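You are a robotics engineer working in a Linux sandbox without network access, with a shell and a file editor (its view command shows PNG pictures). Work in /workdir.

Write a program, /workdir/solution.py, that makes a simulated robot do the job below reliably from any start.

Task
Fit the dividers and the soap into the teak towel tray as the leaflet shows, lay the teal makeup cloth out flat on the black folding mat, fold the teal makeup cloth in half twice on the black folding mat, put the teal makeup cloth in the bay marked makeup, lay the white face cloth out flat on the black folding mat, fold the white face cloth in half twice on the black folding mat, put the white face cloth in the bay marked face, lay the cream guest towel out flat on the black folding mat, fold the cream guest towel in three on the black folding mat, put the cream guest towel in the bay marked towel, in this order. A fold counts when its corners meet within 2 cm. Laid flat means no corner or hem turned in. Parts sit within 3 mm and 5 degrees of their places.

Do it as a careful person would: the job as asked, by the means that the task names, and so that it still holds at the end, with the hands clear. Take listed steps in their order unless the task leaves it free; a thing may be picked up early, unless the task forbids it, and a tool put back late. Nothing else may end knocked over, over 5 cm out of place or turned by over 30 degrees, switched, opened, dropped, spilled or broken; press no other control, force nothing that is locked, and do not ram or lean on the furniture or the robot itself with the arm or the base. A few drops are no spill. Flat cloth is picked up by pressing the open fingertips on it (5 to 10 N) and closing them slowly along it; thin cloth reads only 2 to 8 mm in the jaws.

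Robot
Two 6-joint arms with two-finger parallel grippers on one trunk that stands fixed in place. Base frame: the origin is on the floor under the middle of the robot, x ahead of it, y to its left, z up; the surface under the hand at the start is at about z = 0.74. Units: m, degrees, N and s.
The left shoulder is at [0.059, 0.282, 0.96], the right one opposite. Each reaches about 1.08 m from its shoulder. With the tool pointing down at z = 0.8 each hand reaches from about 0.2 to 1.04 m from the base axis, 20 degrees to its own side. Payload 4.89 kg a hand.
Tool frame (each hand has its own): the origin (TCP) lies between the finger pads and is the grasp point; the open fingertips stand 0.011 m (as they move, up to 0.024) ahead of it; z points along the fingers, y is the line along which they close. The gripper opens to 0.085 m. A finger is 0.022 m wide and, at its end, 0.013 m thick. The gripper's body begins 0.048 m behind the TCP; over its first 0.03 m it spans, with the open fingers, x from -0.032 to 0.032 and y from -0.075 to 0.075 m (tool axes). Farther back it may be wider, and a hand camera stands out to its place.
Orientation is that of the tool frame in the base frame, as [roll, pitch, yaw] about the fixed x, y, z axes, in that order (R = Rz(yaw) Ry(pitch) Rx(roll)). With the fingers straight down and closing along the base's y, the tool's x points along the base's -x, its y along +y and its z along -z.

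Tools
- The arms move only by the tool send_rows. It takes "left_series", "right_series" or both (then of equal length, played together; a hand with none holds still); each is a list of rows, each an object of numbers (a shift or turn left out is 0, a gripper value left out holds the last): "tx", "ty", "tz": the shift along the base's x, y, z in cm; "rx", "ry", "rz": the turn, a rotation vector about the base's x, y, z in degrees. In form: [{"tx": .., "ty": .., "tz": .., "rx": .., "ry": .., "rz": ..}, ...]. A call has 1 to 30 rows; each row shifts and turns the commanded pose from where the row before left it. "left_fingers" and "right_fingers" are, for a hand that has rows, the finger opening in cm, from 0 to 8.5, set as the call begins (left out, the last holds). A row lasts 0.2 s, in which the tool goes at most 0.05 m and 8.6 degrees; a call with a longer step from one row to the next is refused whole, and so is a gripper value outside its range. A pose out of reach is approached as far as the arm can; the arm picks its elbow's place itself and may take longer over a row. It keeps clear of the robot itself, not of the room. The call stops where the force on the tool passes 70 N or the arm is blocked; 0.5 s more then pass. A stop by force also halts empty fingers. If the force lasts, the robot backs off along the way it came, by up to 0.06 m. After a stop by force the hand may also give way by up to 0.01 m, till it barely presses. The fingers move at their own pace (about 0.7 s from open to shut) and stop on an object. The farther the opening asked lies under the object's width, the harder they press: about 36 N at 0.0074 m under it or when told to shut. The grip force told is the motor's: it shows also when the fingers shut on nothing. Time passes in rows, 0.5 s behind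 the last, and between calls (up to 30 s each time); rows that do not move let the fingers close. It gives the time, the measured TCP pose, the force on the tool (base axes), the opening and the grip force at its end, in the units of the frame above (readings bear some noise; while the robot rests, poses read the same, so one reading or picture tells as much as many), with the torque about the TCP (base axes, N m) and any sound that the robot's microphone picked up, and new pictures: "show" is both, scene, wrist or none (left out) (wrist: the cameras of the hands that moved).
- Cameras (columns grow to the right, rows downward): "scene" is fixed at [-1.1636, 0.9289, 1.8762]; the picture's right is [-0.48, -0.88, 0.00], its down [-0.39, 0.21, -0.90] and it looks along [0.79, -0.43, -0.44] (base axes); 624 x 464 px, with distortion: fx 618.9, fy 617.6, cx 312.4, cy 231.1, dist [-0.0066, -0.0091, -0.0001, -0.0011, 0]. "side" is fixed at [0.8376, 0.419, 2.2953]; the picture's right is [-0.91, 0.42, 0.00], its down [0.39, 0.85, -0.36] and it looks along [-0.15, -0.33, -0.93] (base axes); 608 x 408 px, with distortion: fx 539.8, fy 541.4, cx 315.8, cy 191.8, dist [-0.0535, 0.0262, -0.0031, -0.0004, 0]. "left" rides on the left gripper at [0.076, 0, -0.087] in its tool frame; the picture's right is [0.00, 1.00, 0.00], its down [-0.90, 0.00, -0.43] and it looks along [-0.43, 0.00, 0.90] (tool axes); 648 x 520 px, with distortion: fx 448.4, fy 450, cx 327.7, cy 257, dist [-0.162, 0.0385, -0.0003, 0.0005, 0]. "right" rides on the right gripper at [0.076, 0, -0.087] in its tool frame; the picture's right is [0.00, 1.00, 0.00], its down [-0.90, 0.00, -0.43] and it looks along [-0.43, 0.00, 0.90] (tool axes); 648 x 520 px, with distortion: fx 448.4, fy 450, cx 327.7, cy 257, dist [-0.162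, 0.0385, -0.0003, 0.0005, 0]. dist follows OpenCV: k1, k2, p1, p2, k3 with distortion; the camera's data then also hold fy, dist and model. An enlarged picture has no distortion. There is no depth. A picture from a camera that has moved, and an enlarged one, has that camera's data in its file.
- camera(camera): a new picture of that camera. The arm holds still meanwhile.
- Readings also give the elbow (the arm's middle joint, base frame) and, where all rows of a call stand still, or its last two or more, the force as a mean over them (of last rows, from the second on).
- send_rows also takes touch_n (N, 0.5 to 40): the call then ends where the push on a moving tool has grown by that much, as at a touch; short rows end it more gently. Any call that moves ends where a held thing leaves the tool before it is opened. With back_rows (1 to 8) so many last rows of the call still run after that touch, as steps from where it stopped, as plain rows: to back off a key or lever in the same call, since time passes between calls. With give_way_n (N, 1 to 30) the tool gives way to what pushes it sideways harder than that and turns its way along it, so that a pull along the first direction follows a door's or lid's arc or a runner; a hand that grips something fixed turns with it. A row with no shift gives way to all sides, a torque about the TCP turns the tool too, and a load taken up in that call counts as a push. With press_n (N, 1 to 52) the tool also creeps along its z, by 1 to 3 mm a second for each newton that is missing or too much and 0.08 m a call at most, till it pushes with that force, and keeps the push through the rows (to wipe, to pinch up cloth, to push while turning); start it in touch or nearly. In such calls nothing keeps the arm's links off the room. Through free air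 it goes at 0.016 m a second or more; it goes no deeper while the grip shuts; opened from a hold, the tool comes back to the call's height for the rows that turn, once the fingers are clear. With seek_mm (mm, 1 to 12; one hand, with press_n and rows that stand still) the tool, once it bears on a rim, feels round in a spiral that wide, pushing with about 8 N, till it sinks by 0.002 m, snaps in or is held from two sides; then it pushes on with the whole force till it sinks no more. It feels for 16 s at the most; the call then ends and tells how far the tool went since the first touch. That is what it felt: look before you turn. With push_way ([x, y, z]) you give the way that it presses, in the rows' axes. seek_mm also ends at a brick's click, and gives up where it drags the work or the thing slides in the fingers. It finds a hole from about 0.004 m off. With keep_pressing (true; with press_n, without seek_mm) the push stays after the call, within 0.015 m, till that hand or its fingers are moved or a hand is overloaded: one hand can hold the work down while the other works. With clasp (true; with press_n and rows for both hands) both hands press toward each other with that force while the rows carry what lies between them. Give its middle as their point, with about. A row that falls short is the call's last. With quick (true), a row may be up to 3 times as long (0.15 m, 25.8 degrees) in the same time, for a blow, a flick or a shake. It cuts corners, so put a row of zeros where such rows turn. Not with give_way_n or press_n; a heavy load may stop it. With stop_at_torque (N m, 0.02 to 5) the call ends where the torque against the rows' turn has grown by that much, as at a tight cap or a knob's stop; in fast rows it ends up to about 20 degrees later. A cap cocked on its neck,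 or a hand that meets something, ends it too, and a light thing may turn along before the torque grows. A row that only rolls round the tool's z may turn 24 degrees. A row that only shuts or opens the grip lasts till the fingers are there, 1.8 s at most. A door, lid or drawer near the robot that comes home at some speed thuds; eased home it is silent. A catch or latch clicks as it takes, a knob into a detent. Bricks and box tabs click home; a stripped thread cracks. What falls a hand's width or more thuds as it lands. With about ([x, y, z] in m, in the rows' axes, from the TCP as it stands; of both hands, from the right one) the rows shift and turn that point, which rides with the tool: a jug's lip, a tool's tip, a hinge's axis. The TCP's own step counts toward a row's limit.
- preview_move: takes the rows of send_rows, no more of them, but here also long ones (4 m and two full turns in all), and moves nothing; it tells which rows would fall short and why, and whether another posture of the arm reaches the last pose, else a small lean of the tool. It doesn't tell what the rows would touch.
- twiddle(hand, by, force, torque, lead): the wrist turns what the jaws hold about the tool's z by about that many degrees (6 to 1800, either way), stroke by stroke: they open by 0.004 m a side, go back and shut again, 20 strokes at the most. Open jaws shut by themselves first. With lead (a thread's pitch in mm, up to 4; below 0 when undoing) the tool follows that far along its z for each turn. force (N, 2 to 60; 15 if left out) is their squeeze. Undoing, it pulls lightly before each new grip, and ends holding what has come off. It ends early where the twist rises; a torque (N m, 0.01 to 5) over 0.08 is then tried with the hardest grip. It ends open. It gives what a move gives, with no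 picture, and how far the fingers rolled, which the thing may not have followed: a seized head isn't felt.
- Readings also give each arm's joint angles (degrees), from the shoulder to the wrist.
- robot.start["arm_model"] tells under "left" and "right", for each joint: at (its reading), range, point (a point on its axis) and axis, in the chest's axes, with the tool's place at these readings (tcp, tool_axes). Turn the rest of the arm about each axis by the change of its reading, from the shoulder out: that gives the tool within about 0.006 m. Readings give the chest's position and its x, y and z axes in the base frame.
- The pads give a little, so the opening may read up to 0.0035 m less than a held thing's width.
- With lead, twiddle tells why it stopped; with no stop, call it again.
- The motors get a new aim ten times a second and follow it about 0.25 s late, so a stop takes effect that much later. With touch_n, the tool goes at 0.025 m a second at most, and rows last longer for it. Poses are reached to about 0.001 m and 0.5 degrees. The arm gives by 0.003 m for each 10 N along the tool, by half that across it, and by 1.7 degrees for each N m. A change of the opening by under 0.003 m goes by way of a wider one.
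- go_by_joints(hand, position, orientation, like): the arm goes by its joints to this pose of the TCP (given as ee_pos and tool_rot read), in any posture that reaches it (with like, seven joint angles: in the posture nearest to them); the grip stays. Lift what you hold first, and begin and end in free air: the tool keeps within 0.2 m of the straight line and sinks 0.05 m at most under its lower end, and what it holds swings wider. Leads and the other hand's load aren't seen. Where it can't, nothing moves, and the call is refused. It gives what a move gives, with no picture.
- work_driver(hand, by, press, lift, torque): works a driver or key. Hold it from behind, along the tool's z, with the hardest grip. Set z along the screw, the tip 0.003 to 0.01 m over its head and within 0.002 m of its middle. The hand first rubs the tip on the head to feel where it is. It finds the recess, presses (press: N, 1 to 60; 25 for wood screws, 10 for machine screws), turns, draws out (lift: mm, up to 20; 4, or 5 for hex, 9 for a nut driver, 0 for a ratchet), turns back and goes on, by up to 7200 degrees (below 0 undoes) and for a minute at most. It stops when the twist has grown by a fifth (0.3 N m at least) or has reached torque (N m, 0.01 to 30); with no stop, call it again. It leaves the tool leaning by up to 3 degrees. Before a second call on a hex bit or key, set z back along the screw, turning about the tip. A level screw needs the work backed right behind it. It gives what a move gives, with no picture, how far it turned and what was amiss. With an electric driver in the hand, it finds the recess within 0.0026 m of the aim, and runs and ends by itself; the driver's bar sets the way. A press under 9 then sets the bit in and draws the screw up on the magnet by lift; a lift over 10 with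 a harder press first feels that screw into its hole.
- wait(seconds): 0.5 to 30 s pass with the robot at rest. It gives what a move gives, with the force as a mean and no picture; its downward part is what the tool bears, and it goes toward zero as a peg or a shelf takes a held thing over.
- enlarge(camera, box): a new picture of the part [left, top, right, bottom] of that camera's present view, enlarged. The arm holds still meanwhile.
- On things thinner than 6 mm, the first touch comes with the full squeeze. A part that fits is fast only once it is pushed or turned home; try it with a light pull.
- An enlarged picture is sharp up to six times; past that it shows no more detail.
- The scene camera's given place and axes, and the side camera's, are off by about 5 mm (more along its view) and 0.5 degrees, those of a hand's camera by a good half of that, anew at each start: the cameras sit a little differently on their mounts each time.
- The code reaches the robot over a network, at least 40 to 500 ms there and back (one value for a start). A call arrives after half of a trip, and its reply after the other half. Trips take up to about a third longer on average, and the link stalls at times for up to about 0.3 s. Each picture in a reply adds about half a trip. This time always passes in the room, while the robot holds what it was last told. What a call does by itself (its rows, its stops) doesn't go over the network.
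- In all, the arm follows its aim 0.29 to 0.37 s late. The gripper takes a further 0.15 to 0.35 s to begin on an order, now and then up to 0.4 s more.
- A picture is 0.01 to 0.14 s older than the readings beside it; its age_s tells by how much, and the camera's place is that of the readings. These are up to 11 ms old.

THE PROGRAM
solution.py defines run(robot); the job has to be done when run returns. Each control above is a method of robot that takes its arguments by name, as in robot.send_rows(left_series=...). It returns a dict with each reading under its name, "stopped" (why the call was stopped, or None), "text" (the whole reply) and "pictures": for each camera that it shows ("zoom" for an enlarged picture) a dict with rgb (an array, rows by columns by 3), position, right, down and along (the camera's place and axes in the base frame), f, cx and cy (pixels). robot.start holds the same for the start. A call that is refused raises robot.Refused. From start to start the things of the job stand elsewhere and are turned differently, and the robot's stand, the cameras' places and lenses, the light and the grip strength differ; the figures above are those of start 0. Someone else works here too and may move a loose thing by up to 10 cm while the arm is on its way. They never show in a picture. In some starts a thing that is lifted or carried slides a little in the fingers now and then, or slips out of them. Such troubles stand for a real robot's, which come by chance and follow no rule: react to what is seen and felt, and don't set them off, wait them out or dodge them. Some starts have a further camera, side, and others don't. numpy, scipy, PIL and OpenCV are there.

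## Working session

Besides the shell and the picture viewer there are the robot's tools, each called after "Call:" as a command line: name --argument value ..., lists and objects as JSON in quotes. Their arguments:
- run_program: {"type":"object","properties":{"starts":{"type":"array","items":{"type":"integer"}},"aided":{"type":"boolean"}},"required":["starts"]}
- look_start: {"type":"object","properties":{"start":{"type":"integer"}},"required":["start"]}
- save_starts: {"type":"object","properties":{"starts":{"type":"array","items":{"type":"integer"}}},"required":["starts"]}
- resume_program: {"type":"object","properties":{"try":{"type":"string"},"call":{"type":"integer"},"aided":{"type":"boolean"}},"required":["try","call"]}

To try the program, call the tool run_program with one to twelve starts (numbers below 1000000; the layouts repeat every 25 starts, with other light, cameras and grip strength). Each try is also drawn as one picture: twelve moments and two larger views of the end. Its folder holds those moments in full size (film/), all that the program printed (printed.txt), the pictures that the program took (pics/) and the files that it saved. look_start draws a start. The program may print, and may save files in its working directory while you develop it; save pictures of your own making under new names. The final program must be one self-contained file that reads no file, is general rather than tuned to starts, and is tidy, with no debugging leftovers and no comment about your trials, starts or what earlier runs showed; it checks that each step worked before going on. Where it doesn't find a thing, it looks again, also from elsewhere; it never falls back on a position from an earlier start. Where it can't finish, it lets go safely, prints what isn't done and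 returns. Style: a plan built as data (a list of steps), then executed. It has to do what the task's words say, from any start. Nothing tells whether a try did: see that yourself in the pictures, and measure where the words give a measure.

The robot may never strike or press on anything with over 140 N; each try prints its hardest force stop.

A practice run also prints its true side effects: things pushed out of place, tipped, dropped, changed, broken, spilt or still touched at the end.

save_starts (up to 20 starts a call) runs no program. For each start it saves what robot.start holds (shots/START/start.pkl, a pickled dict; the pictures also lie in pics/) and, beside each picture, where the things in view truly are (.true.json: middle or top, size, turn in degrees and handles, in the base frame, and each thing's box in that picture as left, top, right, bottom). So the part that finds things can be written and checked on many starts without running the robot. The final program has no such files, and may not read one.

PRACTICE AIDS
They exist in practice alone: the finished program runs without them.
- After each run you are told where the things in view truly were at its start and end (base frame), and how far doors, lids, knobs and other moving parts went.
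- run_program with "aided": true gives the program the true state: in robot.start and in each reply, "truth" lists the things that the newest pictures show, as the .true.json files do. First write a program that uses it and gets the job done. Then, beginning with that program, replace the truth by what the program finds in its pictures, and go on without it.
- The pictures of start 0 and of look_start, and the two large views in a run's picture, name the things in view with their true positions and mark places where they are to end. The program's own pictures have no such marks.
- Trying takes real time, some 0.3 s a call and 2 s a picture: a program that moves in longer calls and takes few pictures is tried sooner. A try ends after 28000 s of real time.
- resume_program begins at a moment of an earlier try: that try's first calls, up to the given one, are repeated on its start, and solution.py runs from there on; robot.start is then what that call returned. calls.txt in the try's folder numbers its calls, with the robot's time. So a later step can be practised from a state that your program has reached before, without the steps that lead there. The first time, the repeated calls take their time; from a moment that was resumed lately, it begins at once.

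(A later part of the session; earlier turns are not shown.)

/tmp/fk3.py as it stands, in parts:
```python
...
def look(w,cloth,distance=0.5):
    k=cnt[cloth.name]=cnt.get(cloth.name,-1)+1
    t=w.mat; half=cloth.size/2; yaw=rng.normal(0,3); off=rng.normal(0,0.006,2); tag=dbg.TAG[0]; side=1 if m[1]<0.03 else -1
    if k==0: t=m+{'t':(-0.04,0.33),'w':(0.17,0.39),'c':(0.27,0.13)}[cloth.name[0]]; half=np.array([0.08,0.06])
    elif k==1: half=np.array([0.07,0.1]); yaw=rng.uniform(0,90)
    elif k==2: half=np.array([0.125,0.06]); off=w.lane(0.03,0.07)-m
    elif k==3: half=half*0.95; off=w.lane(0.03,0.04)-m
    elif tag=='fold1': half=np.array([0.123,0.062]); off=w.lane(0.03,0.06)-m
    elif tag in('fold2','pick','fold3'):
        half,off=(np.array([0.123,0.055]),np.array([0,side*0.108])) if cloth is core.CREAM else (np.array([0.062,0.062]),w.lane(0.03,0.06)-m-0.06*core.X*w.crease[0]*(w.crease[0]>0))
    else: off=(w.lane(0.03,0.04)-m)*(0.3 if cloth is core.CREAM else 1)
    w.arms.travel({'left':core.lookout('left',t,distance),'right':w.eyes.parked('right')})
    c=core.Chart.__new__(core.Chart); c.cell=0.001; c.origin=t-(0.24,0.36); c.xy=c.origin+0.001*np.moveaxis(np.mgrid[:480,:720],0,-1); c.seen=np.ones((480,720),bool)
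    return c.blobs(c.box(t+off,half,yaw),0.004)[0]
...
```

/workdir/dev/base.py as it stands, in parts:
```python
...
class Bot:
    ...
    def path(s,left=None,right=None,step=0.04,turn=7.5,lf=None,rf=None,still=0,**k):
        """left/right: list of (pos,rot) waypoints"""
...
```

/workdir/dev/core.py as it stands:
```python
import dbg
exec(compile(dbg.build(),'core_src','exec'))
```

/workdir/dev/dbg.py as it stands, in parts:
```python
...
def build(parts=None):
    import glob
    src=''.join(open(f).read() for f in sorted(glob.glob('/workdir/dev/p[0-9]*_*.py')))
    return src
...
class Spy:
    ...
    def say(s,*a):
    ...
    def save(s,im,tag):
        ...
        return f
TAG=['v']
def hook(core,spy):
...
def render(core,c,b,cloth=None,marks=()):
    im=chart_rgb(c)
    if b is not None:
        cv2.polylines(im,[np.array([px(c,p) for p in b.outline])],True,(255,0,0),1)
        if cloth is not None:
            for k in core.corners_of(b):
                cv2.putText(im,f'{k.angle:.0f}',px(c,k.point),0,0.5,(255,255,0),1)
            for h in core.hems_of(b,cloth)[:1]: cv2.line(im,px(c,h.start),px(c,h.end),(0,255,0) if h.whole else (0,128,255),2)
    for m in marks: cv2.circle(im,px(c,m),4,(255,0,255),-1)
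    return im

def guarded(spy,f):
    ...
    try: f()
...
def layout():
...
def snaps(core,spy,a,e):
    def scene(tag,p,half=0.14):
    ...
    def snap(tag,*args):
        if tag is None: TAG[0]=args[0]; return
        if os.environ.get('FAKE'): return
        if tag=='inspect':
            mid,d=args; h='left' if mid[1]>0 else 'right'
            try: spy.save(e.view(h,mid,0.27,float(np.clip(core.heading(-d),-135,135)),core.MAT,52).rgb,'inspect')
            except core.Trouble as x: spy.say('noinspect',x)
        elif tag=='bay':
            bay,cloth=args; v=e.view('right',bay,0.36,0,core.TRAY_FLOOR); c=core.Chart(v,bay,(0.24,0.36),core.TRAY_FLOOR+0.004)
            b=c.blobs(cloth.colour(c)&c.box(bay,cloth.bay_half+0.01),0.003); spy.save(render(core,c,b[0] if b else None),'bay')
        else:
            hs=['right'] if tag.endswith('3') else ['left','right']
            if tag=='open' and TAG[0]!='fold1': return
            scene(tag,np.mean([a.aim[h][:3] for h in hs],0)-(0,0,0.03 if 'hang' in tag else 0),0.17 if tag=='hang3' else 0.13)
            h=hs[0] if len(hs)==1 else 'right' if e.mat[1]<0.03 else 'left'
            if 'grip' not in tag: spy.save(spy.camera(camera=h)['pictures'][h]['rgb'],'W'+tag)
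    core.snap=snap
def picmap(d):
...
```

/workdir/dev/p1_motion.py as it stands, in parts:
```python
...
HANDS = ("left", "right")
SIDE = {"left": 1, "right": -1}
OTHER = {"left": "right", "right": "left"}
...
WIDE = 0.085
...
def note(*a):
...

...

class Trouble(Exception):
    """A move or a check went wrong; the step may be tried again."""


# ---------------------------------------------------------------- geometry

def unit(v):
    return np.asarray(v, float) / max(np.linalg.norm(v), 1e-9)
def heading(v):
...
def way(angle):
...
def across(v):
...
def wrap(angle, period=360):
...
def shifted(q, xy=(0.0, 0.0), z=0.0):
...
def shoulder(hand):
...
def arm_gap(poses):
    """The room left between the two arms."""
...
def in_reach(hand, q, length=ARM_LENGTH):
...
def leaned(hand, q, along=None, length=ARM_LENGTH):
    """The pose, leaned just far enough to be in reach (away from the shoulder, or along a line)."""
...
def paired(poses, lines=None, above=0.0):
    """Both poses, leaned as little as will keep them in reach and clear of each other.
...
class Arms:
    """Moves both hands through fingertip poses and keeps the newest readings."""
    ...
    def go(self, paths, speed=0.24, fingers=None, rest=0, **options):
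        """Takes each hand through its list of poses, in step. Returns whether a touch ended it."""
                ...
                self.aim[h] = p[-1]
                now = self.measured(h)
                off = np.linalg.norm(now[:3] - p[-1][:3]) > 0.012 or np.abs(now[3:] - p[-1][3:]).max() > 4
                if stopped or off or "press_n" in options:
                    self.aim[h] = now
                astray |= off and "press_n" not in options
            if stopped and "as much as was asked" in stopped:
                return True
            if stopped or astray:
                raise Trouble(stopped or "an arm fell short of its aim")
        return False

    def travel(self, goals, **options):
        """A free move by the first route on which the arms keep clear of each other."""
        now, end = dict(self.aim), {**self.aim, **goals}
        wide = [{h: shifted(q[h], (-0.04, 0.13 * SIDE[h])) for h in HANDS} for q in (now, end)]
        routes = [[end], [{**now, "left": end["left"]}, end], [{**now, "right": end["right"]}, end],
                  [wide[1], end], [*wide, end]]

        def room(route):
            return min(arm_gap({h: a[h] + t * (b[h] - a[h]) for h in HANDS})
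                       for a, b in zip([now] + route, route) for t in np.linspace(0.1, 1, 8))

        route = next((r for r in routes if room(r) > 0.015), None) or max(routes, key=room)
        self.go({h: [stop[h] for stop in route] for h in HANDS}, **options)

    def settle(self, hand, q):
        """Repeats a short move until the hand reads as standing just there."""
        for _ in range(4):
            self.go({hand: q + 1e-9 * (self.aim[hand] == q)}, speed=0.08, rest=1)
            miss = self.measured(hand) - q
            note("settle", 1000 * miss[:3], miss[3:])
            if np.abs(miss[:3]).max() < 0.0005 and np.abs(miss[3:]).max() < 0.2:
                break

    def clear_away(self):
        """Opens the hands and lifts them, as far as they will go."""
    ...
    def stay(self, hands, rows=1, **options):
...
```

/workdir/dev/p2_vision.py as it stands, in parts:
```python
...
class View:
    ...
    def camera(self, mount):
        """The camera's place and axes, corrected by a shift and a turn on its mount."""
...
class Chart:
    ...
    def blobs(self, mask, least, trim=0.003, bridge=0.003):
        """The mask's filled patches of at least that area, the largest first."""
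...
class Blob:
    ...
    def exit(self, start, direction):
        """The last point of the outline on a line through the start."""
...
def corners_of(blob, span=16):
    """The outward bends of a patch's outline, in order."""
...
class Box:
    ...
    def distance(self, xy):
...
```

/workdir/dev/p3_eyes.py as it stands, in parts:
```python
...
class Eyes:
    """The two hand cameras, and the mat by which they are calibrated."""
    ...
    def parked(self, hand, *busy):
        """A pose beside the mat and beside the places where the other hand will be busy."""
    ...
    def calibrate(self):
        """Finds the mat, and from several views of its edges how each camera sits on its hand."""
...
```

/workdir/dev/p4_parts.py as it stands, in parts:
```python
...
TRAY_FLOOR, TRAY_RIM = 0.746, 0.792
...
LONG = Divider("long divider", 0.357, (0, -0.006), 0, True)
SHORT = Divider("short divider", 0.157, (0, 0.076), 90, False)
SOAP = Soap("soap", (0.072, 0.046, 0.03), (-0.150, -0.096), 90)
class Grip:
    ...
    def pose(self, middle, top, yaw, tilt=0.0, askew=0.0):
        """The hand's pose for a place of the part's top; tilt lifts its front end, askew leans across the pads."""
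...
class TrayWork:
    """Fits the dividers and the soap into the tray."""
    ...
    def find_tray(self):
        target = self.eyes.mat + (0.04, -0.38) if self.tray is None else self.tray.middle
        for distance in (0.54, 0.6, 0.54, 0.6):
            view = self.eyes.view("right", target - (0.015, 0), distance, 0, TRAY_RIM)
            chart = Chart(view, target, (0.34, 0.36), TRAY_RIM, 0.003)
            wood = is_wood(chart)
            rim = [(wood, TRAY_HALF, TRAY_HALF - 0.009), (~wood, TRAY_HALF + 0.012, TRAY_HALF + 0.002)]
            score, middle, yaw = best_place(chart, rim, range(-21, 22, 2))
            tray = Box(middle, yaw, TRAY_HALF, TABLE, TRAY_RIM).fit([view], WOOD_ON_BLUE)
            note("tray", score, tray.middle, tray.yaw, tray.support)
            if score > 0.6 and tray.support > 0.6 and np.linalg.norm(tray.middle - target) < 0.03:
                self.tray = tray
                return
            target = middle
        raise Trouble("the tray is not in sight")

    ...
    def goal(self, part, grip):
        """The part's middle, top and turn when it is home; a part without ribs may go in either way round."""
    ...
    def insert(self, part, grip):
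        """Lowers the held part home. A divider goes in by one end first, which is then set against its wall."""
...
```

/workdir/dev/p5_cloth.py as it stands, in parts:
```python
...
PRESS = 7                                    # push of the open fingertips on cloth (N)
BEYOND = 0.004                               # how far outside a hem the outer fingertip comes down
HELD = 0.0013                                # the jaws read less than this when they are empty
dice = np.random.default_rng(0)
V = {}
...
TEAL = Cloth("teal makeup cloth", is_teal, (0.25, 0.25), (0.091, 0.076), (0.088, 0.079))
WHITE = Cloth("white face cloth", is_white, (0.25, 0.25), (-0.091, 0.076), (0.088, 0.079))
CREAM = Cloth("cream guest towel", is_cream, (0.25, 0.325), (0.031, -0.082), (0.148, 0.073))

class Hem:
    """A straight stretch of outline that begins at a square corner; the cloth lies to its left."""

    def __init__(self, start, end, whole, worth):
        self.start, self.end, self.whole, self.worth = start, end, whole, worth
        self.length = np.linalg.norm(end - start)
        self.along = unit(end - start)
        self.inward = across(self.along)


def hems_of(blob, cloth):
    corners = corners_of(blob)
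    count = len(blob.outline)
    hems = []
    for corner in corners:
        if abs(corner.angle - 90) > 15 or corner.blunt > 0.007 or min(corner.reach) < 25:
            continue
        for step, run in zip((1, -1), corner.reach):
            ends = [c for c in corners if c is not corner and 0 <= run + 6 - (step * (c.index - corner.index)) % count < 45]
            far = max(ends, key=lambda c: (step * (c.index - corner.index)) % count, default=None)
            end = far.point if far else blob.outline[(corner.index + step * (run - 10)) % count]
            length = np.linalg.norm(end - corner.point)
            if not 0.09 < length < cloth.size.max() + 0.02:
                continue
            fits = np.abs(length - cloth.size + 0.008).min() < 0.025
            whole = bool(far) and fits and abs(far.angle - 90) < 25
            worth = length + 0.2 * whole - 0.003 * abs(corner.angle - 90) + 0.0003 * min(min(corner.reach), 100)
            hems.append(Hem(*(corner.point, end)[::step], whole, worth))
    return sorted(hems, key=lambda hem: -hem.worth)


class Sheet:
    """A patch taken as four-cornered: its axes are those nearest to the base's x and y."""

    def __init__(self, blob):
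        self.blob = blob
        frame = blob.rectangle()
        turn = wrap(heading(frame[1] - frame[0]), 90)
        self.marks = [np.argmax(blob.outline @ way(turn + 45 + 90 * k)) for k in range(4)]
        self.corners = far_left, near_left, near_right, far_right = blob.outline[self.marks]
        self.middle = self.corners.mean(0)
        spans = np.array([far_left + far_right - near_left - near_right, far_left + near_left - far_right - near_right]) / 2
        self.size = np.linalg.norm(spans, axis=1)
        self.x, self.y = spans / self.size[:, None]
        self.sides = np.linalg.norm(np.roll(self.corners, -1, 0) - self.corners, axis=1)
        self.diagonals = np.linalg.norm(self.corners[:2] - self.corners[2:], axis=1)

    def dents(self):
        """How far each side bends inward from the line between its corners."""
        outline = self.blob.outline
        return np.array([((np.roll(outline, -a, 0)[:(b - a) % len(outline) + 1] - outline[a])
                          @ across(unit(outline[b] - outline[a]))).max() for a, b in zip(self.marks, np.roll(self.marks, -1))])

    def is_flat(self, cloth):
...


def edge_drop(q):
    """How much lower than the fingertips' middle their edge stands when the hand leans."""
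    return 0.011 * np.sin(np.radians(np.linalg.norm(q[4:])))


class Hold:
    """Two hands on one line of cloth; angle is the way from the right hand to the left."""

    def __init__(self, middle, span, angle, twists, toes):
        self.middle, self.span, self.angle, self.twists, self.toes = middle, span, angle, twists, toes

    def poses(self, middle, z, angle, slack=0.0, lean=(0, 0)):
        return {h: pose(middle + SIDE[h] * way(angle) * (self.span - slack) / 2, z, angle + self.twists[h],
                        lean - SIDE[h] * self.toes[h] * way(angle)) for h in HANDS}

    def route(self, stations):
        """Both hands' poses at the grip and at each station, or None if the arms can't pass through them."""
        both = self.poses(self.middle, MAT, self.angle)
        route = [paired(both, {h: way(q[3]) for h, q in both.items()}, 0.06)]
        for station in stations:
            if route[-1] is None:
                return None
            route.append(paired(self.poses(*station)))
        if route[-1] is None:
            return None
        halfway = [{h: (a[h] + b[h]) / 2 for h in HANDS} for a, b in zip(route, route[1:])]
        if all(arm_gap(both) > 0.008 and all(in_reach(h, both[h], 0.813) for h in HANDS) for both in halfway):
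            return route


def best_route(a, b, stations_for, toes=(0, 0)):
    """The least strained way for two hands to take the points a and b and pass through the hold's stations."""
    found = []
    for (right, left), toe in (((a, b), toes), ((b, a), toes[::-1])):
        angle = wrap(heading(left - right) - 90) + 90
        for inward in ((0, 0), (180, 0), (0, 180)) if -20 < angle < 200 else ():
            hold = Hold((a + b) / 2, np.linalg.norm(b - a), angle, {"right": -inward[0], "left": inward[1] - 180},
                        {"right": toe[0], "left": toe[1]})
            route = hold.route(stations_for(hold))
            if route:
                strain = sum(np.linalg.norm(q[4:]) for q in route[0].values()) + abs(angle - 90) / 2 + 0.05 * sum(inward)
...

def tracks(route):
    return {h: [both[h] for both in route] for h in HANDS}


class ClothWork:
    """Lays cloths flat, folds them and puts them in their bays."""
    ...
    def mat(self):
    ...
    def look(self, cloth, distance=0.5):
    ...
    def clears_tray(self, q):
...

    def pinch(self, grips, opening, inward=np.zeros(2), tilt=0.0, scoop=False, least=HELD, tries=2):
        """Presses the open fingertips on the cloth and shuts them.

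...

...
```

```bash
cd /workdir/dev; cp p5_cloth.py old_p5c.txt; python - <<'EOF'
s=open('p4_parts.py').read()
s=s.replace("if score > 0.6 and tray.support > 0.6 and","if score > 0.68 and tray.support > 0.55 and")
open('p4_parts.py','w').write(s)

s=open('p1_motion.py').read()
s=s.replace('''class Trouble(Exception):
    """A move or a check went wrong; the step may be tried again."""
''','''class Trouble(Exception):
    """A move or a check went wrong; the step may be tried again."""


class Short(Trouble):
    """An arm did not get as far as it was told to."""
''')
s=s.replace('''            if stopped or astray:
                raise Trouble(stopped or "an arm fell short of its aim")
''','''            if stopped:
                raise Trouble(stopped)
            if astray:
                snap("short", arguments)
                raise Short("an arm fell short of its aim")
''')
a=s.index('    def travel('); b=s.index('    def settle(')
s=s[:a]+'''    def travel(self, goals, **options):
        """A free move by the first route on which the arms keep clear of each other; tried higher up if it fails."""
        end = {**self.aim, **goals}
        for rise in (0, 0.08, 0.16):
            now = dict(self.aim)
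            high = {h: leaned(h, pose(q, min(q[2] + rise, 1.1), q[3])) for h, q in now.items()} if rise else now
            wide = [{h: shifted(q[h], (-0.04, 0.13 * SIDE[h])) for h in HANDS} for q in (high, end)]
            routes = [[end], [{**high, "left": end["left"]}, end], [{**high, "right": end["right"]}, end],
                      [wide[1], end], [*wide, end]]

            def room(route):
                return min(arm_gap({h: a[h] + t * (b[h] - a[h]) for h in HANDS})
                           for a, b in zip([high] + route, route) for t in np.linspace(0.1, 1, 8))

            route = next((r for r in routes if room(r) > 0.015 + rise / 2), None) or max(routes, key=room)
            try:
                return self.go({h: [stop[h] for stop in [high] * bool(rise) + route] for h in HANDS}, **options)
            except Short:
                if rise > 0.1:
                    raise

'''+s[b:]
open('p1_motion.py','w').write(s)

s=open('p5_cloth.py').read()
a=s.index('class Hem:'); b=s.index('class Sheet:')
s=s[:a]+'''class Hem:
    """A stretch of outline that two hands could take, with the cloth to its left.

    full is the length of the cloth's side if the stretch runs from corner to corner."""

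    def __init__(self, start, end, worth, full=None, angles=(90, 90)):
        self.start, self.end, self.worth, self.full, self.angles = start, end, worth, full, angles
        self.length = np.linalg.norm(end - start)
        self.along = unit(end - start)
        self.inward = across(self.along)


def is_square(corner):
    return abs(corner.angle - 90) < 15 and corner.blunt < 0.007 and min(corner.reach) >= 25


def hems_of(blob, cloth):
    """Whole sides between two corners and straight runs from a square corner, the likeliest true hems first."""
    corners, outline, hems = corners_of(blob), blob.outline, []
    for a, b in itertools.permutations(corners, 2):
        length = np.linalg.norm(b.point - a.point)
        full = min(cloth.size[cloth.size > length - 0.012], default=np.inf)
        if length < 0.82 * full or not (is_square(a) or is_square(b)) or max(a.angle, b.angle) > 140:
            continue
        between = np.roll(outline, -a.index, 0)[:(b.index - a.index) % len(outline) + 1]
        depth = (between - a.point) @ across(unit(b.point - a.point))
        if depth.min() > -0.013 and depth.max() < 0.035:
            flaws = 0.0015 * (abs(a.angle - 90) + abs(b.angle - 90)) + 2 * np.ptp(depth)
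            hems.append(Hem(a.point, b.point, 0.5 * length / full - flaws, full, (a.angle, b.angle)))
    for corner in filter(is_square, corners):
        for step, run in zip((1, -1), corner.reach):
            end = outline[(corner.index + step * (run - 10)) % len(outline)]
            length = np.linalg.norm(end - corner.point)
            if 0.09 < length < cloth.size.max():
                worth = length - 0.003 * abs(corner.angle - 90) + 0.0003 * min(min(corner.reach), 100)
                hems.append(Hem(*(corner.point, end)[::step], worth))
    return sorted(hems, key=lambda hem: -hem.worth)


'''+s[b:]

a=s.index('def edge_drop(q):'); b=s.index('def tracks(route):')
s=s[:a]+'''def edge_drop(q):
    """How much lower than the fingertips' middle their edge stands when the hand leans."""
    return 0.011 * np.sin(np.radians(np.linalg.norm(q[4:])))


def drawn_back(opening):
    """How far the fingertips draw back when the jaws open that wide."""
    return 0.013 * (opening / WIDE) ** 2.5


def scoop_depth(opening):
    """How far inside the cloth's edge a scoop ends."""
    return opening - BEYOND - SHUT / 2


class Hold:
    """Two hands on one line of cloth; angle is the way from the right hand to the left."""

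    def __init__(self, middle, span, angle, twists, toes):
        self.middle, self.span, self.angle, self.twists, self.toes = middle, span, angle, twists, toes

    def poses(self, middle, z, angle, slack=0.0, lean=(0, 0)):
        return {h: pose(middle + SIDE[h] * way(angle) * (self.span - slack) / 2, z, angle + self.twists[h],
                        lean - SIDE[h] * self.toes[h] * way(angle)) for h in HANDS}

    def route(self, stations):
        """Both hands' poses at the grip and at each station, or None if the arms can't pass through them."""
        both = self.poses(self.middle, MAT, self.angle)
        route = [paired(both, {h: way(q[3]) for h, q in both.items()}, 0.06)]
        for station in stations:
            if route[-1] is None:
                return None
            route.append(paired(self.poses(*station)))
        if route[-1] is None:
            return None
        halfway = [{h: (a[h] + b[h]) / 2 for h in HANDS} for a, b in zip(route, route[1:])]
        if all(arm_gap(both) > 0.008 and all(in_reach(h, both[h], 0.813) for h in HANDS) for both in halfway):
            return route


def best_route(a, b, stations_for, toes=(0, 0), skews=(0, 0)):
    """The least strained way for two hands to take the points a and b and pass through the hold's stations.

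    The jaws close across the line between the points, but for the skews."""
    found = []
    for step in (1, -1):
        (right, left), toe, skew = (a, b)[::step], toes[::step], skews[::step]
        angle = wrap(heading(left - right) - 90) + 90
        for inward in ((0, 0), (180, 0), (0, 180)) if -20 < angle < 200 else ():
            hold = Hold((a + b) / 2, np.linalg.norm(b - a), angle,
                        {"right": skew[0] - inward[0], "left": skew[1] + inward[1] - 180}, {"right": toe[0], "left": toe[1]})
            route = hold.route(stations_for(hold))
            if route:
                strain = sum(np.linalg.norm(q[4:]) for q in route[0].values()) + abs(angle - 90) / 2 + 0.05 * sum(inward)
                found.append((strain, hold, route))
                break
    if not found:
        raise Trouble("the two hands can't take the cloth there")
    return min(found, key=lambda option: option[0])[1:]


'''+s[b:]
s=s.replace('''HELD = 0.0013 ''','''SHUT = 0.011                                 # the opening at which a scoop has gathered its fold
HELD = 0.0013 ''')

a=s.index('    def pinch('); 
s=s[:a]+'''    def pinch(self, grips, opening, toward=np.zeros(2), tilt=0.0, scoop=0, least=HELD, alone=True):
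        """Presses the open fingertips on the cloth and shuts them, so that the hands end in those poses.

        In a scoop, made in so many steps, the inner fingertip stays where it is and the outer one gathers up
        every layer of an edge. toward tells which side the cloth is on."""
        arms = self.arms
        inward = {h: way(q[3] + 90) * np.sign(way(q[3] + 90) @ toward) for h, q in grips.items()}
        grips = {h: q + pose(-inward[h] * bool(scoop) * (opening - SHUT) / 2, edge_drop(q), 0, tilt * inward[h])
                 for h, q in grips.items()}
        goals = {h: self.eyes.parked(h, *grips.values()) for h in HANDS if alone}
        goals.update({h: shifted(q, z=0.06) for h, q in grips.items()})
        arms.travel(goals, fingers={h: opening for h in grips})
        for _ in range(2):
            arms.go({h: shifted(q, z=0.005) for h, q in grips.items()}, speed=0.1)
            arms.stay(grips, 4, press_n=PRESS)
            widths = np.linspace(opening, SHUT, scoop + 1)
            for before, width in zip(widths, widths[1:]):
                arms.go({h: shifted(arms.aim[h], inward[h] * (before - width) / 2) for h in grips}, speed=0.012,
                        press_n=PRESS, fingers={h: width for h in grips})
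            arms.stay(grips, 4, press_n=PRESS, fingers={h: 0 for h in grips})
            note("closed", [(h, arms.width(h), arms.reading[h + "_grasp_force"]) for h in grips])
            weak = [h for h in grips if arms.reading[h + "_grasp_force"] < 18]
            if weak:
                arms.go({h: shifted(arms.aim[h], z=0.005) for h in weak},
                        fingers={h: max(0.0032, arms.width(h) + 0.0005) for h in weak})
                arms.stay(weak, fingers={h: 0 for h in weak})
            note("pinched", opening, [(h, arms.width(h), arms.reading[h + "_grasp_force"], round(np.linalg.norm(q[4:]))) for h, q in grips.items()])
            grips = {h: shifted(q, 0.005 * inward[h]) for h, q in grips.items() if arms.width(h) < least}
            if not grips:
                return
            opening += 0.01
            arms.go({h: shifted(q, z=0.025) for h, q in grips.items()}, fingers={h: opening for h in grips}, rest=2)
        raise Trouble("the pinch is empty")

    def rise(self, hands, by=0.07):
        self.arms.go({h: leaned(h, shifted(self.arms.aim[h], z=by)) for h in hands})

    def let_go(self, hands, opening=0.035):
        self.arms.stay(hands, fingers={h: opening for h in hands})
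        self.rise(hands)

    def brush_out(self, hands, forward, height, opening=0.05):
        """Lets go of a hem and strokes it forward with the rear fingertips, so that it unrolls."""
        arms = self.arms
        low = {h: np.r_[arms.aim[h][:2], MAT + height + edge_drop(arms.aim[h]) - drawn_back(opening), arms.aim[h][3:]] for h in hands}
        arms.stay(hands, fingers={h: opening for h in hands})
        snap("open")
        arms.go({h: [low[h], leaned(h, shifted(low[h], (opening + 0.015) * forward))] for h in hands}, speed=0.06)
        self.rise(hands)

    def slip_out(self, forward, upright):
        """Lets go of a crease, draws the fingers off it and takes the hands up to those poses."""
        arms = self.arms
        arms.stay(HANDS, fingers={h: 0.02 for h in HANDS})
        arms.go({h: [leaned(h, shifted(q, 0.022 * forward, 0.014)), leaned(h, shifted(q, 0.025 * forward, 0.05))]
                 for h, q in arms.aim.items()}, speed=0.1)
        arms.go(upright)

    # -- laying flat

    def drag_out(self, cloth, blob):
        """Hangs the cloth from one outlying point and trails it onto the mat, which leaves a corner at its tail."""
        arms, hand = self.arms, "left"
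        along = way(np.clip(72 + heading(self.mat), 65, 100))
        corner = max(corners_of(blob), key=lambda c: np.linalg.norm(c.point - blob.middle) - 0.001 * abs(c.angle - 85)
                     + 0.0005 * min(min(c.reach), 60) - 3 * max(0, np.linalg.norm(c.point - shoulder(hand)[:2]) - 0.92)
                     - (self.trays.tray.distance(c.point) < 0.06) + 0.04 * dice.random()
                     - 0.5 * (self.last == "drag") * (c.point - blob.middle) @ along)
        note("drag_out", corner.point, corner.angle)
        q = pose(corner.point + 0.03 * corner.inward, MAT + 0.07, wrap(heading(corner.inward) + 30, 180) - 30)
        self.pinch({hand: shifted(leaned(hand, q, way(q[3])), z=-0.07)}, 0.05, least=0.0016)
        length = np.linalg.norm(cloth.size)
        q = arms.aim[hand]
        start = self.lane(0.0, 0.03) - (0.01, 0) - 0.165 * along
        end = start + along * (length - 0.04)
        yaw = np.clip(wrap(heading(-along) + q[3] - heading(corner.inward) + 30) - 30, -150, 120)
        arms.go({hand: [leaned(hand, pose(q[:2] - (0.04, 0), TABLE + length * 0.8, q[3])),
                        leaned(hand, pose(start, MAT + length, yaw)),
                        leaned(hand, pose(end - 0.06 * along, MAT + 0.04, yaw)),
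                        leaned(hand, pose(end, MAT + 0.012, yaw))]})
        cloth.place = self.mat
        self.let_go([hand])

    def plan_spread(self, cloth, blob, hem):
        """How to hang the cloth from two points of a hem and trail it onto the mat, its other face up."""
        drop = cloth.size.sum() - hem.full if hem.full else 0.9 * np.linalg.norm(cloth.size)
        spare = MAT_HALF[1] - (hem.full or hem.length) / 2 - 0.018
        lane = self.lane(min(spare, 0.03 * bool(hem.full)), min(spare, 0.07))
        angle = 90 + (0 if hem.full else np.clip(1.1 * heading(self.mat), -25, 25))

        def stations(hold):
            hold.forward = f = way(angle - 90) * np.sign(way(hold.angle - 90) @ hem.inward)
            end = lane + f * (min(drop, 0.29) / 2 - 0.04)
            start = end - f * min(drop + 0.02, 0.31)
            hold.stations = [(hold.middle + 0.3 * drop * hem.inward, MAT + 0.7 * drop, hold.angle, 0.008),
                             ((hold.middle + start) / 2, MAT + drop + 0.03, (hold.angle + angle) / 2, 0.008),
                             (start, MAT + drop + 0.01, angle, 0.003), (end - 0.05 * f, MAT + 0.05, angle, 0.003),
                             (end, MAT + 0.028, angle, 0.003)]
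            return hold.stations

        skews, opening, scoop = (0, 0), 0.044, 0
        if hem.worth is None:
            ends = [hem.start + 0.024 * hem.along, hem.end - 0.024 * hem.along]
        elif hem.full and V["skew"]:
            opening, scoop = 0.042, 2
            skews = [s * np.clip(90 - angle / 2, 30, 60) for s, angle in zip((-1, 1), hem.angles)]
            inwards = [way(heading(hem.inward) + skew) for skew in skews]
            ends = [blob.exit(p + 0.02 * d, -d) + scoop_depth(opening) * d for p, d in zip((hem.start, hem.end), inwards)]
        else:
            opening, inset = 0.034, np.clip(0.1 * hem.length, 0.013, V["inset"])
            ends = [blob.exit(p + inset * s * hem.along + 0.02 * hem.inward, -hem.inward) + (opening / 2 - BEYOND) * hem.inward
                    for p, s in ((hem.start, 1), (hem.end, -1))]
        hold, route = best_route(*ends, stations, skews=skews)
        if not all(self.clears_tray(q) for q in route[0].values()):
            raise Trouble("the hem lies too near the tray")
        hold.opening, hold.scoop = opening, scoop
        hold.give = 0.08 if hem.worth is None else hem.full - 0.006 - hem.length if hem.full else 0
        return hold, route

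    def spread(self, cloth, hem, hold, route):
        arms = self.arms
        note("spread", hem.start, hem.end, round(hem.length, 3), hem.full, round(hold.angle), {h: round(t) for h, t in hold.twists.items()}, hold.forward, V)
        self.pinch(route[0], hold.opening, hem.inward, 1.5 * bool(hem.worth), hold.scoop)
        cloth.place = self.mat
        if hold.give > 0.008:
            arms.go(route[1])
            apart = {h: shifted(q, SIDE[h] * way(hold.angle) * (hold.give + 0.008) / 2) for h, q in route[1].items()}
            if all(in_reach(h, q) for h, q in apart.items()):
                taut = arms.go(apart, speed=0.015, touch_n=2.5)
                before, hold.span = hold.span, np.linalg.norm((arms.aim["left"] - arms.aim["right"])[:2]) - 0.004 * taut
                note("stretched", taut, before, hold.span, hold.give)
                route = hold.route(hold.stations) or route
        arms.go(tracks(route[1 + (hold.give > 0.008):4]), rest=3)
        arms.go(tracks(route[4:]), speed=0.16)
        self.led = hold.forward
        if hem.full and V["rel"] == "sweep":
            self.brush_out(HANDS, hold.forward, 0.011)
        else:
            self.let_go(HANDS, 0.05)

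    def unfold(self, cloth, blob, afresh):
        """One move that should leave the cloth flatter; returns its kind."""
        V.update(skew=int(dice.integers(2)), rel=["drop", "sweep"][dice.integers(2)], inset=[0.015, 0.024][dice.integers(2)])
        V["tag"] = ("diag" if V["skew"] else f"par{round(1000 * V['inset'])}") + V["rel"]
        hems = hems_of(blob, cloth)
        for hem in hems:
            hem.worth += 0.04 * dice.random() + 0.15 * ((hem.full or 0) > cloth.size[0])
            if self.led is not None:
                hem.worth += -0.25 * (hem.inward @ self.led < -0.7) + 0.03 * (bool(hem.full) and hem.inward @ self.led > 0.7)
        hems = [hem for hem in sorted(hems, key=lambda hem: -hem.worth) if hem.worth > 0.1][:5]
        far = max(itertools.combinations([c.point + 0.01 * c.inward for c in corners_of(blob)], 2),
                  key=lambda pair: np.linalg.norm(pair[0] - pair[1]) + 0.03 * dice.random(), default=None)
        if far and np.linalg.norm(far[0] - far[1]) > 0.2 and self.last != "stretch":
            hems.append(Hem(*far, None))
        for hem in () if afresh else hems:
            try:
                hold, route = self.plan_spread(cloth, blob, hem)
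            except Trouble:
                note("no route", hem.start, hem.end)
                continue
            self.spread(cloth, hem, hold, route)
            return "whole" if hem.full else "part" if hem.worth else "stretch"
        self.led = None
        self.drag_out(cloth, blob)
        return "drag"

    def on_mat(self, sheet):
        return (np.abs(sheet.corners - self.mat) < MAT_HALF + 0.008).all()

    def lay_flat(self, cloth, moves=30):
        self.last, self.led, best, stalls = None, None, 0.0, 0
        for _ in range(moves):
            blob = self.look(cloth)
            sheet, spread = Sheet(blob), blob.area / cloth.size.prod()
            note("STATE", self.last, round(spread, 3), 1000 * sheet.sides, 1000 * sheet.diagonals, 1000 * sheet.dents(), 1000 * (sheet.middle - self.mat))
            if sheet.is_flat(cloth) and self.on_mat(sheet):
                return
            snap("time")
            if spread > best + 0.04 or spread > 0.8 or self.last == "drag":
                best, stalls = spread, 0
            try:
                self.last = self.unfold(cloth, blob, stalls >= 4 or np.linalg.norm(blob.middle - self.mat) > 0.23)
                stalls += 1
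                snap(None, self.last)
            except Trouble as trouble:
                note("TROUBLE", trouble)
                snap(None, "fail")
                stalls += 0.5
                self.arms.clear_away()
        raise Trouble(f"the {cloth.name} won't lie flat")

    # -- folding

    def halving_stations(self, length, forward, goal):
        """For a hold on a crease line: lets the halves hang and lays them down together around the goal."""
        half = length / 2
        end = goal + forward * (half / 2 - 0.015)

        def stations(hold):
            angle = hold.angle + wrap(heading(forward) + 90 - hold.angle, 180)
            return [(hold.middle, MAT + half + 0.02, hold.angle, 0.003),
                    (end - forward * (half + 0.01), MAT + half + 0.015, angle, 0.003),
                    (end - 0.04 * forward, MAT + 0.035, angle, 0.003, -25 * forward),
                    (end, MAT + 0.014 + 0.0002 * max(hold.toes.values()), angle, 0.003, -35 * forward)]

        return stations

    def lay_halves(self, route, forward):
        self.arms.go(tracks(route[1:3]), speed=0.12, rest=2)
        snap("hang")
        self.arms.go(tracks(route[3:]), speed=0.1)
        self.slip_out(forward, route[2])

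    def fold_first(self, sheet, side):
        far_left, near_left, near_right, far_right = sheet.corners
        ends = [(far_left + far_right) / 2 - 0.022 * sheet.x, (near_left + near_right) / 2 + 0.022 * sheet.x]
        hold, route = best_route(*ends, self.halving_stations(sheet.size[1], side * Y, self.lane(0.03, 0.06)))
        self.pinch(route[0], 0.042)
        self.lay_halves(route, side * Y)

    def fold_across(self, sheet, open_side, opening):
        """Takes both layers of the open edge by a scoop and the folded edge by a pinch, midway along."""
        arms = self.arms
        first = "left" if open_side[1] > 0 else "right"
        second = OTHER[first]
        points = {first: sheet.blob.exit(sheet.middle, open_side) - scoop_depth(opening) * open_side,
                  second: sheet.blob.exit(sheet.middle, -open_side) + V["inset2"] * open_side}
        line = points["left"] - points["right"]
        hold = Hold((points["left"] + points["right"]) / 2, np.linalg.norm(line), heading(line),
                    {first: -90, second: -180 * (second == "left")}, {first: 24, second: 8})
        route = hold.route(self.halving_stations(sheet.size[0], -X, self.lane(0.06, 0.06) + 0.02 * X)(hold))
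        if not route:
            raise Trouble("the two hands can't take the cloth there")
        note("across", [q[4:] for q in route[0].values()], arm_gap(route[0]))
        q = route[0][first]
        self.pinch({first: leaned(first, pose(q, MAT, q[3]), way(q[3]))}, opening, -open_side, 2.5, 3)
        arms.go({first: np.r_[arms.aim[first][:2], MAT + 0.008, q[3:]]}, speed=0.05)
        self.pinch({second: route[0][second]}, V["w2b"], alone=False)
        snap("grip")
        self.lay_halves(route, -X)
        self.crease = -X

    def fold_over(self, sheet, open_side, opening):
        """Scoops up both layers of the far end and lays them on the near end."""
        arms, blob, forward, depth = self.arms, sheet.blob, -sheet.x, scoop_depth(opening)
        sides = [s * open_side for s in (1, -1)]
        tips, goals = ([blob.exit(blob.exit(sheet.middle + 0.045 * way_, side) - 0.012 * side, way_) + 0.012 * side for side in sides]
                       for way_ in (-forward, forward))
        if V["second"] == "diag":
            inwards = [unit(forward - np.tan(np.radians(V["skew2"])) * side) for side in sides]
            ends = [tip + depth * d for tip, d in zip(tips, inwards)]
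            skews = [wrap(heading(d) - heading(forward)) for d in inwards]
        else:
            ends, skews = [tip + depth * forward - 0.015 * side for tip, side in zip(tips, sides)], (0, 0)
        start = np.mean(ends, 0)
        end = np.mean(goals, 0) - ((start - np.mean(tips, 0)) @ forward + 0.002) * forward
        radius = np.linalg.norm(end - start) / 2
        arc = [(start + (end - start) * t, MAT + 0.004 + z, t) for t, z in
               ((0.15, 0.6 * radius), (0.48, 0.9 * radius), (0.8, 0.6 * radius), (1, V["low2"]))]

        def stations(hold):
            turn = wrap(heading(goals[1] - goals[0]) - hold.angle, 180)
            return [(xy, z, hold.angle + t * turn, 0.002) for xy, z, t in arc]

        if V["second"] == "one":
            hand, yaw = "right" if self.mat[1] < 0.03 else "left", heading(sheet.x) + 90 * (1 if self.mat[1] < 0.03 else -1)
            route = [{hand: leaned(hand, pose(xy, z, yaw), way(yaw))} for xy, z, _ in [(start, MAT, 0), *arc]]
        else:
            hold, route = best_route(*ends, stations, (2, 8) if V["second"] == "over" else (0, 0), skews)
        note("over", [q[3:] for q in route[0].values()])
        self.pinch(route[0], opening, forward, 2.5, 3)
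        snap("grip")
        arms.go(tracks(route[1:3]), speed=0.1)
        snap("hang")
        arms.go(tracks(route[3:]), speed=0.1)
        if V["height"]:
            self.brush_out(list(route[0]), forward, V["height"])
        else:
            self.let_go(list(route[0]), 0.04)
        self.crease = sheet.x

    def fold_twice(self, cloth):
        side = 1 if self.mat[1] < 0.03 else -1
        snap(None, "first")
        self.fold_first(Sheet(self.look(cloth)), side)
        snap(None, "fold1")
        sheet = Sheet(self.look(cloth, 0.36))
        note("ONCE", 1000 * sheet.sides, 1000 * sheet.diagonals, 1000 * sheet.dents(), 1000 * (sheet.middle - self.mat))
        if np.abs(sheet.sides - (0.243, 0.122, 0.243, 0.122)).max() > 0.017:
            raise Trouble("the first fold is crooked")
        open_side = -side * sheet.y
        (self.fold_across if V["second"] == "across" else self.fold_over)(sheet, open_side, V["w2"])
        snap(None, "fold2")
        sheet = Sheet(self.look(cloth, 0.3))
        note("TWICE", 1000 * sheet.sides, 1000 * sheet.diagonals, 1000 * sheet.dents(), 1000 * (sheet.middle - self.mat))
        snap("inspect", sheet.middle, -self.crease + 0.6 * open_side)
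        if np.abs(sheet.size - 0.122).max() > 0.022:
            raise Trouble("the second fold is crooked")

    def fold_in_three(self, cloth):
        """Lifts the line a third of the way along and lays it on the far end, so that the towel lies in a Z."""
        arms = self.arms
        sheet = Sheet(self.look(cloth))
        third = sheet.size[1] / 3
        f = sheet.y * (1 if self.mat[1] < 0.03 else -1)
        line = sheet.middle - f * third / 2
        crease = line + f * third

        def stations(hold):
            return [(line + f * third * 0.3, MAT + third * 0.7, hold.angle, 0.003),
                    (crease - f * 0.005, MAT + third - 0.008, hold.angle, 0.003),
                    (crease + f * (third - 0.015) * 0.7, MAT + third * 0.6, hold.angle, 0.003),
                    (crease + f * (third - 0.02), MAT + 0.018, hold.angle, 0.003, -25 * f)]

        hold, route = best_route(*[sheet.blob.exit(line, s * sheet.x) - 0.022 * s * sheet.x for s in (1, -1)], stations)
        note("three", hold.angle, hold.twists, [q[4:] for q in route[0].values()])
        self.pinch(route[0], 0.042)
        arms.go(tracks(route[1:3]), speed=0.1, rest=2)
        arms.go(tracks(route[3:]), speed=0.1)
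        self.slip_out(f, route[2])
        self.crease = -X
        cloth.place = crease + f * third / 2
        snap(None, "fold3")
        sheet = Sheet(self.look(cloth, 0.36))
        note("THREE", 1000 * sheet.sides, 1000 * sheet.diagonals, 1000 * sheet.dents(), 1000 * (sheet.middle - self.mat))
        snap("inspect", sheet.middle - 0.08 * X, -X)
        if np.abs(sheet.size - (0.245, 0.108)).max() > 0.022:
            raise Trouble("the fold is crooked")

    # -- putting away

    def stow(self, cloth):
        """Scoops up one end of the folded cloth, carries it hanging and trails it into its bay."""
        arms, hand, opening = self.arms, "right", V["w3"]
        self.trays.find_tray()
        tray = self.trays.tray
        sheet = Sheet(self.look(cloth, 0.4))
        inward = -sheet.x * np.sign(sheet.x @ self.crease)
        length, depth = sheet.size[0], scoop_depth(opening)
        hang = length - depth
        q = pose(sheet.blob.exit(sheet.middle, -inward) + depth * inward, MAT + 0.06, heading(sheet.x) + 90)
        self.pinch({hand: shifted(leaned(hand, q, way(q[3])), z=-0.06)}, opening, inward, 3, 3, least=0.004)
        snap("grip3")
        f = way(tray.yaw) * np.sign(inward[0]) * (1 if V["flip"] else -1)
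        bay, yaw, high = tray.at(*cloth.bay), tray.yaw + 90, TRAY_RIM + hang + 0.035
        over = bay - f * (length / 2 - 0.05)
        arms.go({hand: [leaned(hand, p) for p in (pose(q[:2] + 0.3 * hang * inward, MAT + 0.7 * hang, q[3]),
                                                  pose(q[:2] + 0.5 * hang * inward, high, q[3]))]}, speed=0.12)
        snap("hang3")
        arms.go({hand: [leaned(hand, p) for p in (pose((q[:2] + over) / 2, high, yaw), pose(over, high, yaw))]}, speed=0.16, rest=2)
        end = bay + f * (length / 2 - depth - 0.006)
        arms.go({hand: [leaned(hand, p) for p in (pose(over, TRAY_FLOOR + hang + 0.022, yaw),
                                                  pose(bay - f * (length / 2 + 0.004), TRAY_FLOOR + hang + 0.012, yaw),
                                                  pose(end - 0.035 * f, TRAY_FLOOR + 0.035, yaw),
                                                  pose(end, TRAY_FLOOR + V["low"], yaw))]}, speed=0.08)
        snap("laid3")
        self.let_go([hand], 0.045)
        snap("bay", bay, cloth)
'''
s=s.replace('''def tracks(route):
    return {h: [both[h] for both in route] for h in HANDS}''','''def tracks(route):
    return {h: [both[h] for both in route] for h in route[0]}''')
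open('p5_cloth.py','w').write(s)

s=open('dbg.py').read()
s=s.replace("(0,255,0) if h.whole else","(0,255,0) if h.full else")
s=s.replace("""        if os.environ.get('FAKE'): return
""","""        if tag=='time':
            if spy.t>LIMIT[0]: raise TimeoutError('time')
            return
        if os.environ.get('FAKE'): return
        if tag=='short':
            try: spy.say('PREVIEW',spy._r.preview_move(**{k:v for k,v in args[0].items() if 'series' in k})['text'][:500].replace('\\n',' '))
            except Exception as x: spy.say('nopreview',repr(x)[:80])
            return
        if tag=='hang' and TAG[0]!='fold1': return
""").replace("TAG=['v']","TAG=['v']; LIMIT=[1e9]")
s=s.replace("""b=c.blobs(cloth.colour(c)&c.box(bay,cloth.bay_half+0.01),0.003); spy.save(render(core,c,b[0] if b else None),'bay')""",
"""b=c.blobs(cloth.colour(c)&c.box(bay,cloth.bay_half+0.01),0.003); spy.save(render(core,c,b[0] if b else None),'bay'); scene('bay',np.append(bay,0.75),0.11 if cloth is not core.CREAM else 0.16)""")
s=s.replace("""            if 'grip' not in tag: spy.save(spy.camera(camera=h)['pictures'][h]['rgb'],'W'+tag)
""","""            if tag in('open','hang3'): spy.save(spy.camera(camera=h)['pictures'][h]['rgb'],'W'+tag)
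""")
s=s.replace("""hs=['right'] if tag.endswith('3') else ['left','right']""","""hs=[h for h in core.HANDS if a.aim[h][2]<0.99] or ['right']""")
open('dbg.py','w').write(s)
EOF
cat > /workdir/solution.py <<'EOF'
import sys,os; sys.path.insert(0,'/workdir/dev')
import core,dbg,truth,numpy as np,itertools
from core import *
STARTS=[0,1,2,3,4,6,7,9,11,14,15,19]
SECOND=[dict(second='across',w2=0.044,w2b=0.042,inset2=0.006),
        dict(second='over',w2=0.048,low2=0.006,height=0.008),
        dict(second='diag',w2=0.048,low2=0.018,height=0,skew2=35),
        dict(second='across',w2=0.038,w2b=0.055,inset2=0.010),
        dict(second='one',w2=0.052,low2=0.012,height=0.009)]
STOW=[dict(w3=0.058,flip=True,low=0.014),dict(w3=0.058,flip=False,low=0.008),dict(w3=0.068,flip=True,low=0.010)]
def run(robot):
    spy=dbg.Spy(robot); dbg.hook(core,spy); n=STARTS.index(dbg.layout()) if dbg.layout() in STARTS else dbg.layout()
    core.dice=np.random.default_rng(n); dbg.LIMIT[0]=900
    def main():
        a=Arms(spy); e=Eyes(a); e.calibrate(); t=TrayWork(a,e); w=ClothWork(a,e,t); dbg.snaps(core,spy,a,e)
        def attempt(f,*args):
            try: f(*args); return True
            except Trouble as x: spy.say('TROUBLE',f.__name__,x); print(f.__name__,str(x)[:40],end='; '); a.clear_away()
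        if not os.environ.get('NORIGID'):
          for part in (LONG,SHORT,SOAP): attempt(t.fit,part) or attempt(t.fit,part)
        else: t.find_tray()
        k=3*n
        for i,(cloth,times) in enumerate(((CREAM,1),(TEAL,1),(WHITE,1)) if n%2 else ((TEAL,2),(WHITE,2))):
            while times>0:
                core.V.clear(); core.V.update(SECOND[k%5]); core.V.update(STOW[(n//2+i)%3]); k+=cloth is not CREAM
                spy.say('CLOTH',cloth.name,core.V); dbg.TAG[0]='heap'
                attempt(w.lay_flat,cloth,20); dbg.TAG[0]='flat'
                good=attempt(w.fold_in_three if cloth is CREAM else w.fold_twice,cloth); dbg.TAG[0]='pick'
                times=max(times-1,0 if good or os.environ.get('FAKE') else 1)
            attempt(w.stow,cloth)
        a.travel({h:e.parked(h) for h in HANDS})
    dbg.guarded(spy,main)
EOF
cd /tmp; sed -i "s/    elif k==3: half=half\*0.95/    elif k==3 or tag=='heap': half=half*0.95/" /tmp/fk3.py; for s in 0 1 2 3 4 14; do (cd /tmp/x_start$s && python /tmp/fk3.py; grep -E '^# (across|over|EXC|TROUBLE)' log.txt | cut -c1-150); done
```

```text
stow the pinch is empty; stow the pinch is empty; 0 [ 0.595 -0.07 ] noroute 0 t 561.6 cpu 17
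# across [array([ 0.474, -7.986]), array([-1.423, 23.958])] 0.01620617422848364
# over [array([-89.413,   0.102,  -9.999]), array([90.587, -0.041,  4.   ])]
# TROUBLE stow the pinch is empty
# over [array([-49.995,   8.357,  -9.958]), array([60.006,  9.998, 17.322])]
# across [array([ 0.375, -7.991]), array([-1.126, 23.974])] 0.018341541395636526
# TROUBLE stow the pinch is empty
stow the pinch is empty; stow the pinch is empty; stow the pinch is empty; 1 [0.645 0.28 ] noroute 3 t 545.2 cpu 19
# TROUBLE stow the pinch is empty
# across [array([ -0.167, -23.999]), array([0.056, 8.   ])] 0.01854340547919142
# TROUBLE stow the pinch is empty
# over [array([-92.668,   0.   ,   0.   ])]
# TROUBLE stow the pinch is empty
stow the pinch is empty; stow the pinch is empty; 2 [ 0.645 -0.22 ] noroute 0 t 548.8 cpu 20
# over [array([-92.879,  -0.502,  -9.987]), array([87.121,  0.201,  3.995])]
# over [array([-54.559,   7.538, -10.591]), array([55.441, 11.345, 16.471])]
# TROUBLE stow the pinch is empty
# across [array([-0.081, -8.   ]), array([ 0.244, 23.999])] 0.018525432468172287
# over [array([95.134,  0.   ,  0.   ])]
# TROUBLE stow the pinch is empty
stow the pinch is empty; stow the pinch is empty; stow the pinch is empty; 3 [0.595 0.03 ] noroute 0 t 553.2 cpu 15
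# TROUBLE stow the pinch is empty
# over [array([-89.676,   0.   ,   0.   ])]
# TROUBLE stow the pinch is empty
# across [array([  2.07 , -23.911]), array([-0.69,  7.97])] 0.01605596268662575
# TROUBLE stow the pinch is empty
stow the pinch is empty; stow the pinch is empty; 4 [ 0.645 -0.07 ] noroute 0 t 574.6 cpu 19
# over [array([-57.782,   6.931, -10.998]), array([52.218, 12.253, 15.807])]
# across [array([ 0.065, -8.   ]), array([-0.195, 23.999])] 0.018538451034239706
# TROUBLE stow the pinch is empty
# over [array([93.099,  0.   ,  0.   ])]
# across [array([-0.081, -8.   ]), array([ 0.244, 23.999])] 0.016530758379597763
# TROUBLE stow the pinch is empty
stow the pinch is empty; stow the pinch is empty; stow the pinch is empty; 14 [ 0.695 -0.17 ] noroute 1 t 547.4 cpu 15
# TROUBLE stow the pinch is empty
# over [array([-54.682,   7.515, -10.607]), array([55.318, 11.38 , 16.446])]
# TROUBLE stow the pinch is empty
# across [array([-0.056, -8.   ]), array([ 0.167, 23.999])] 0.01854340547919149
# TROUBLE stow the pinch is empty
```

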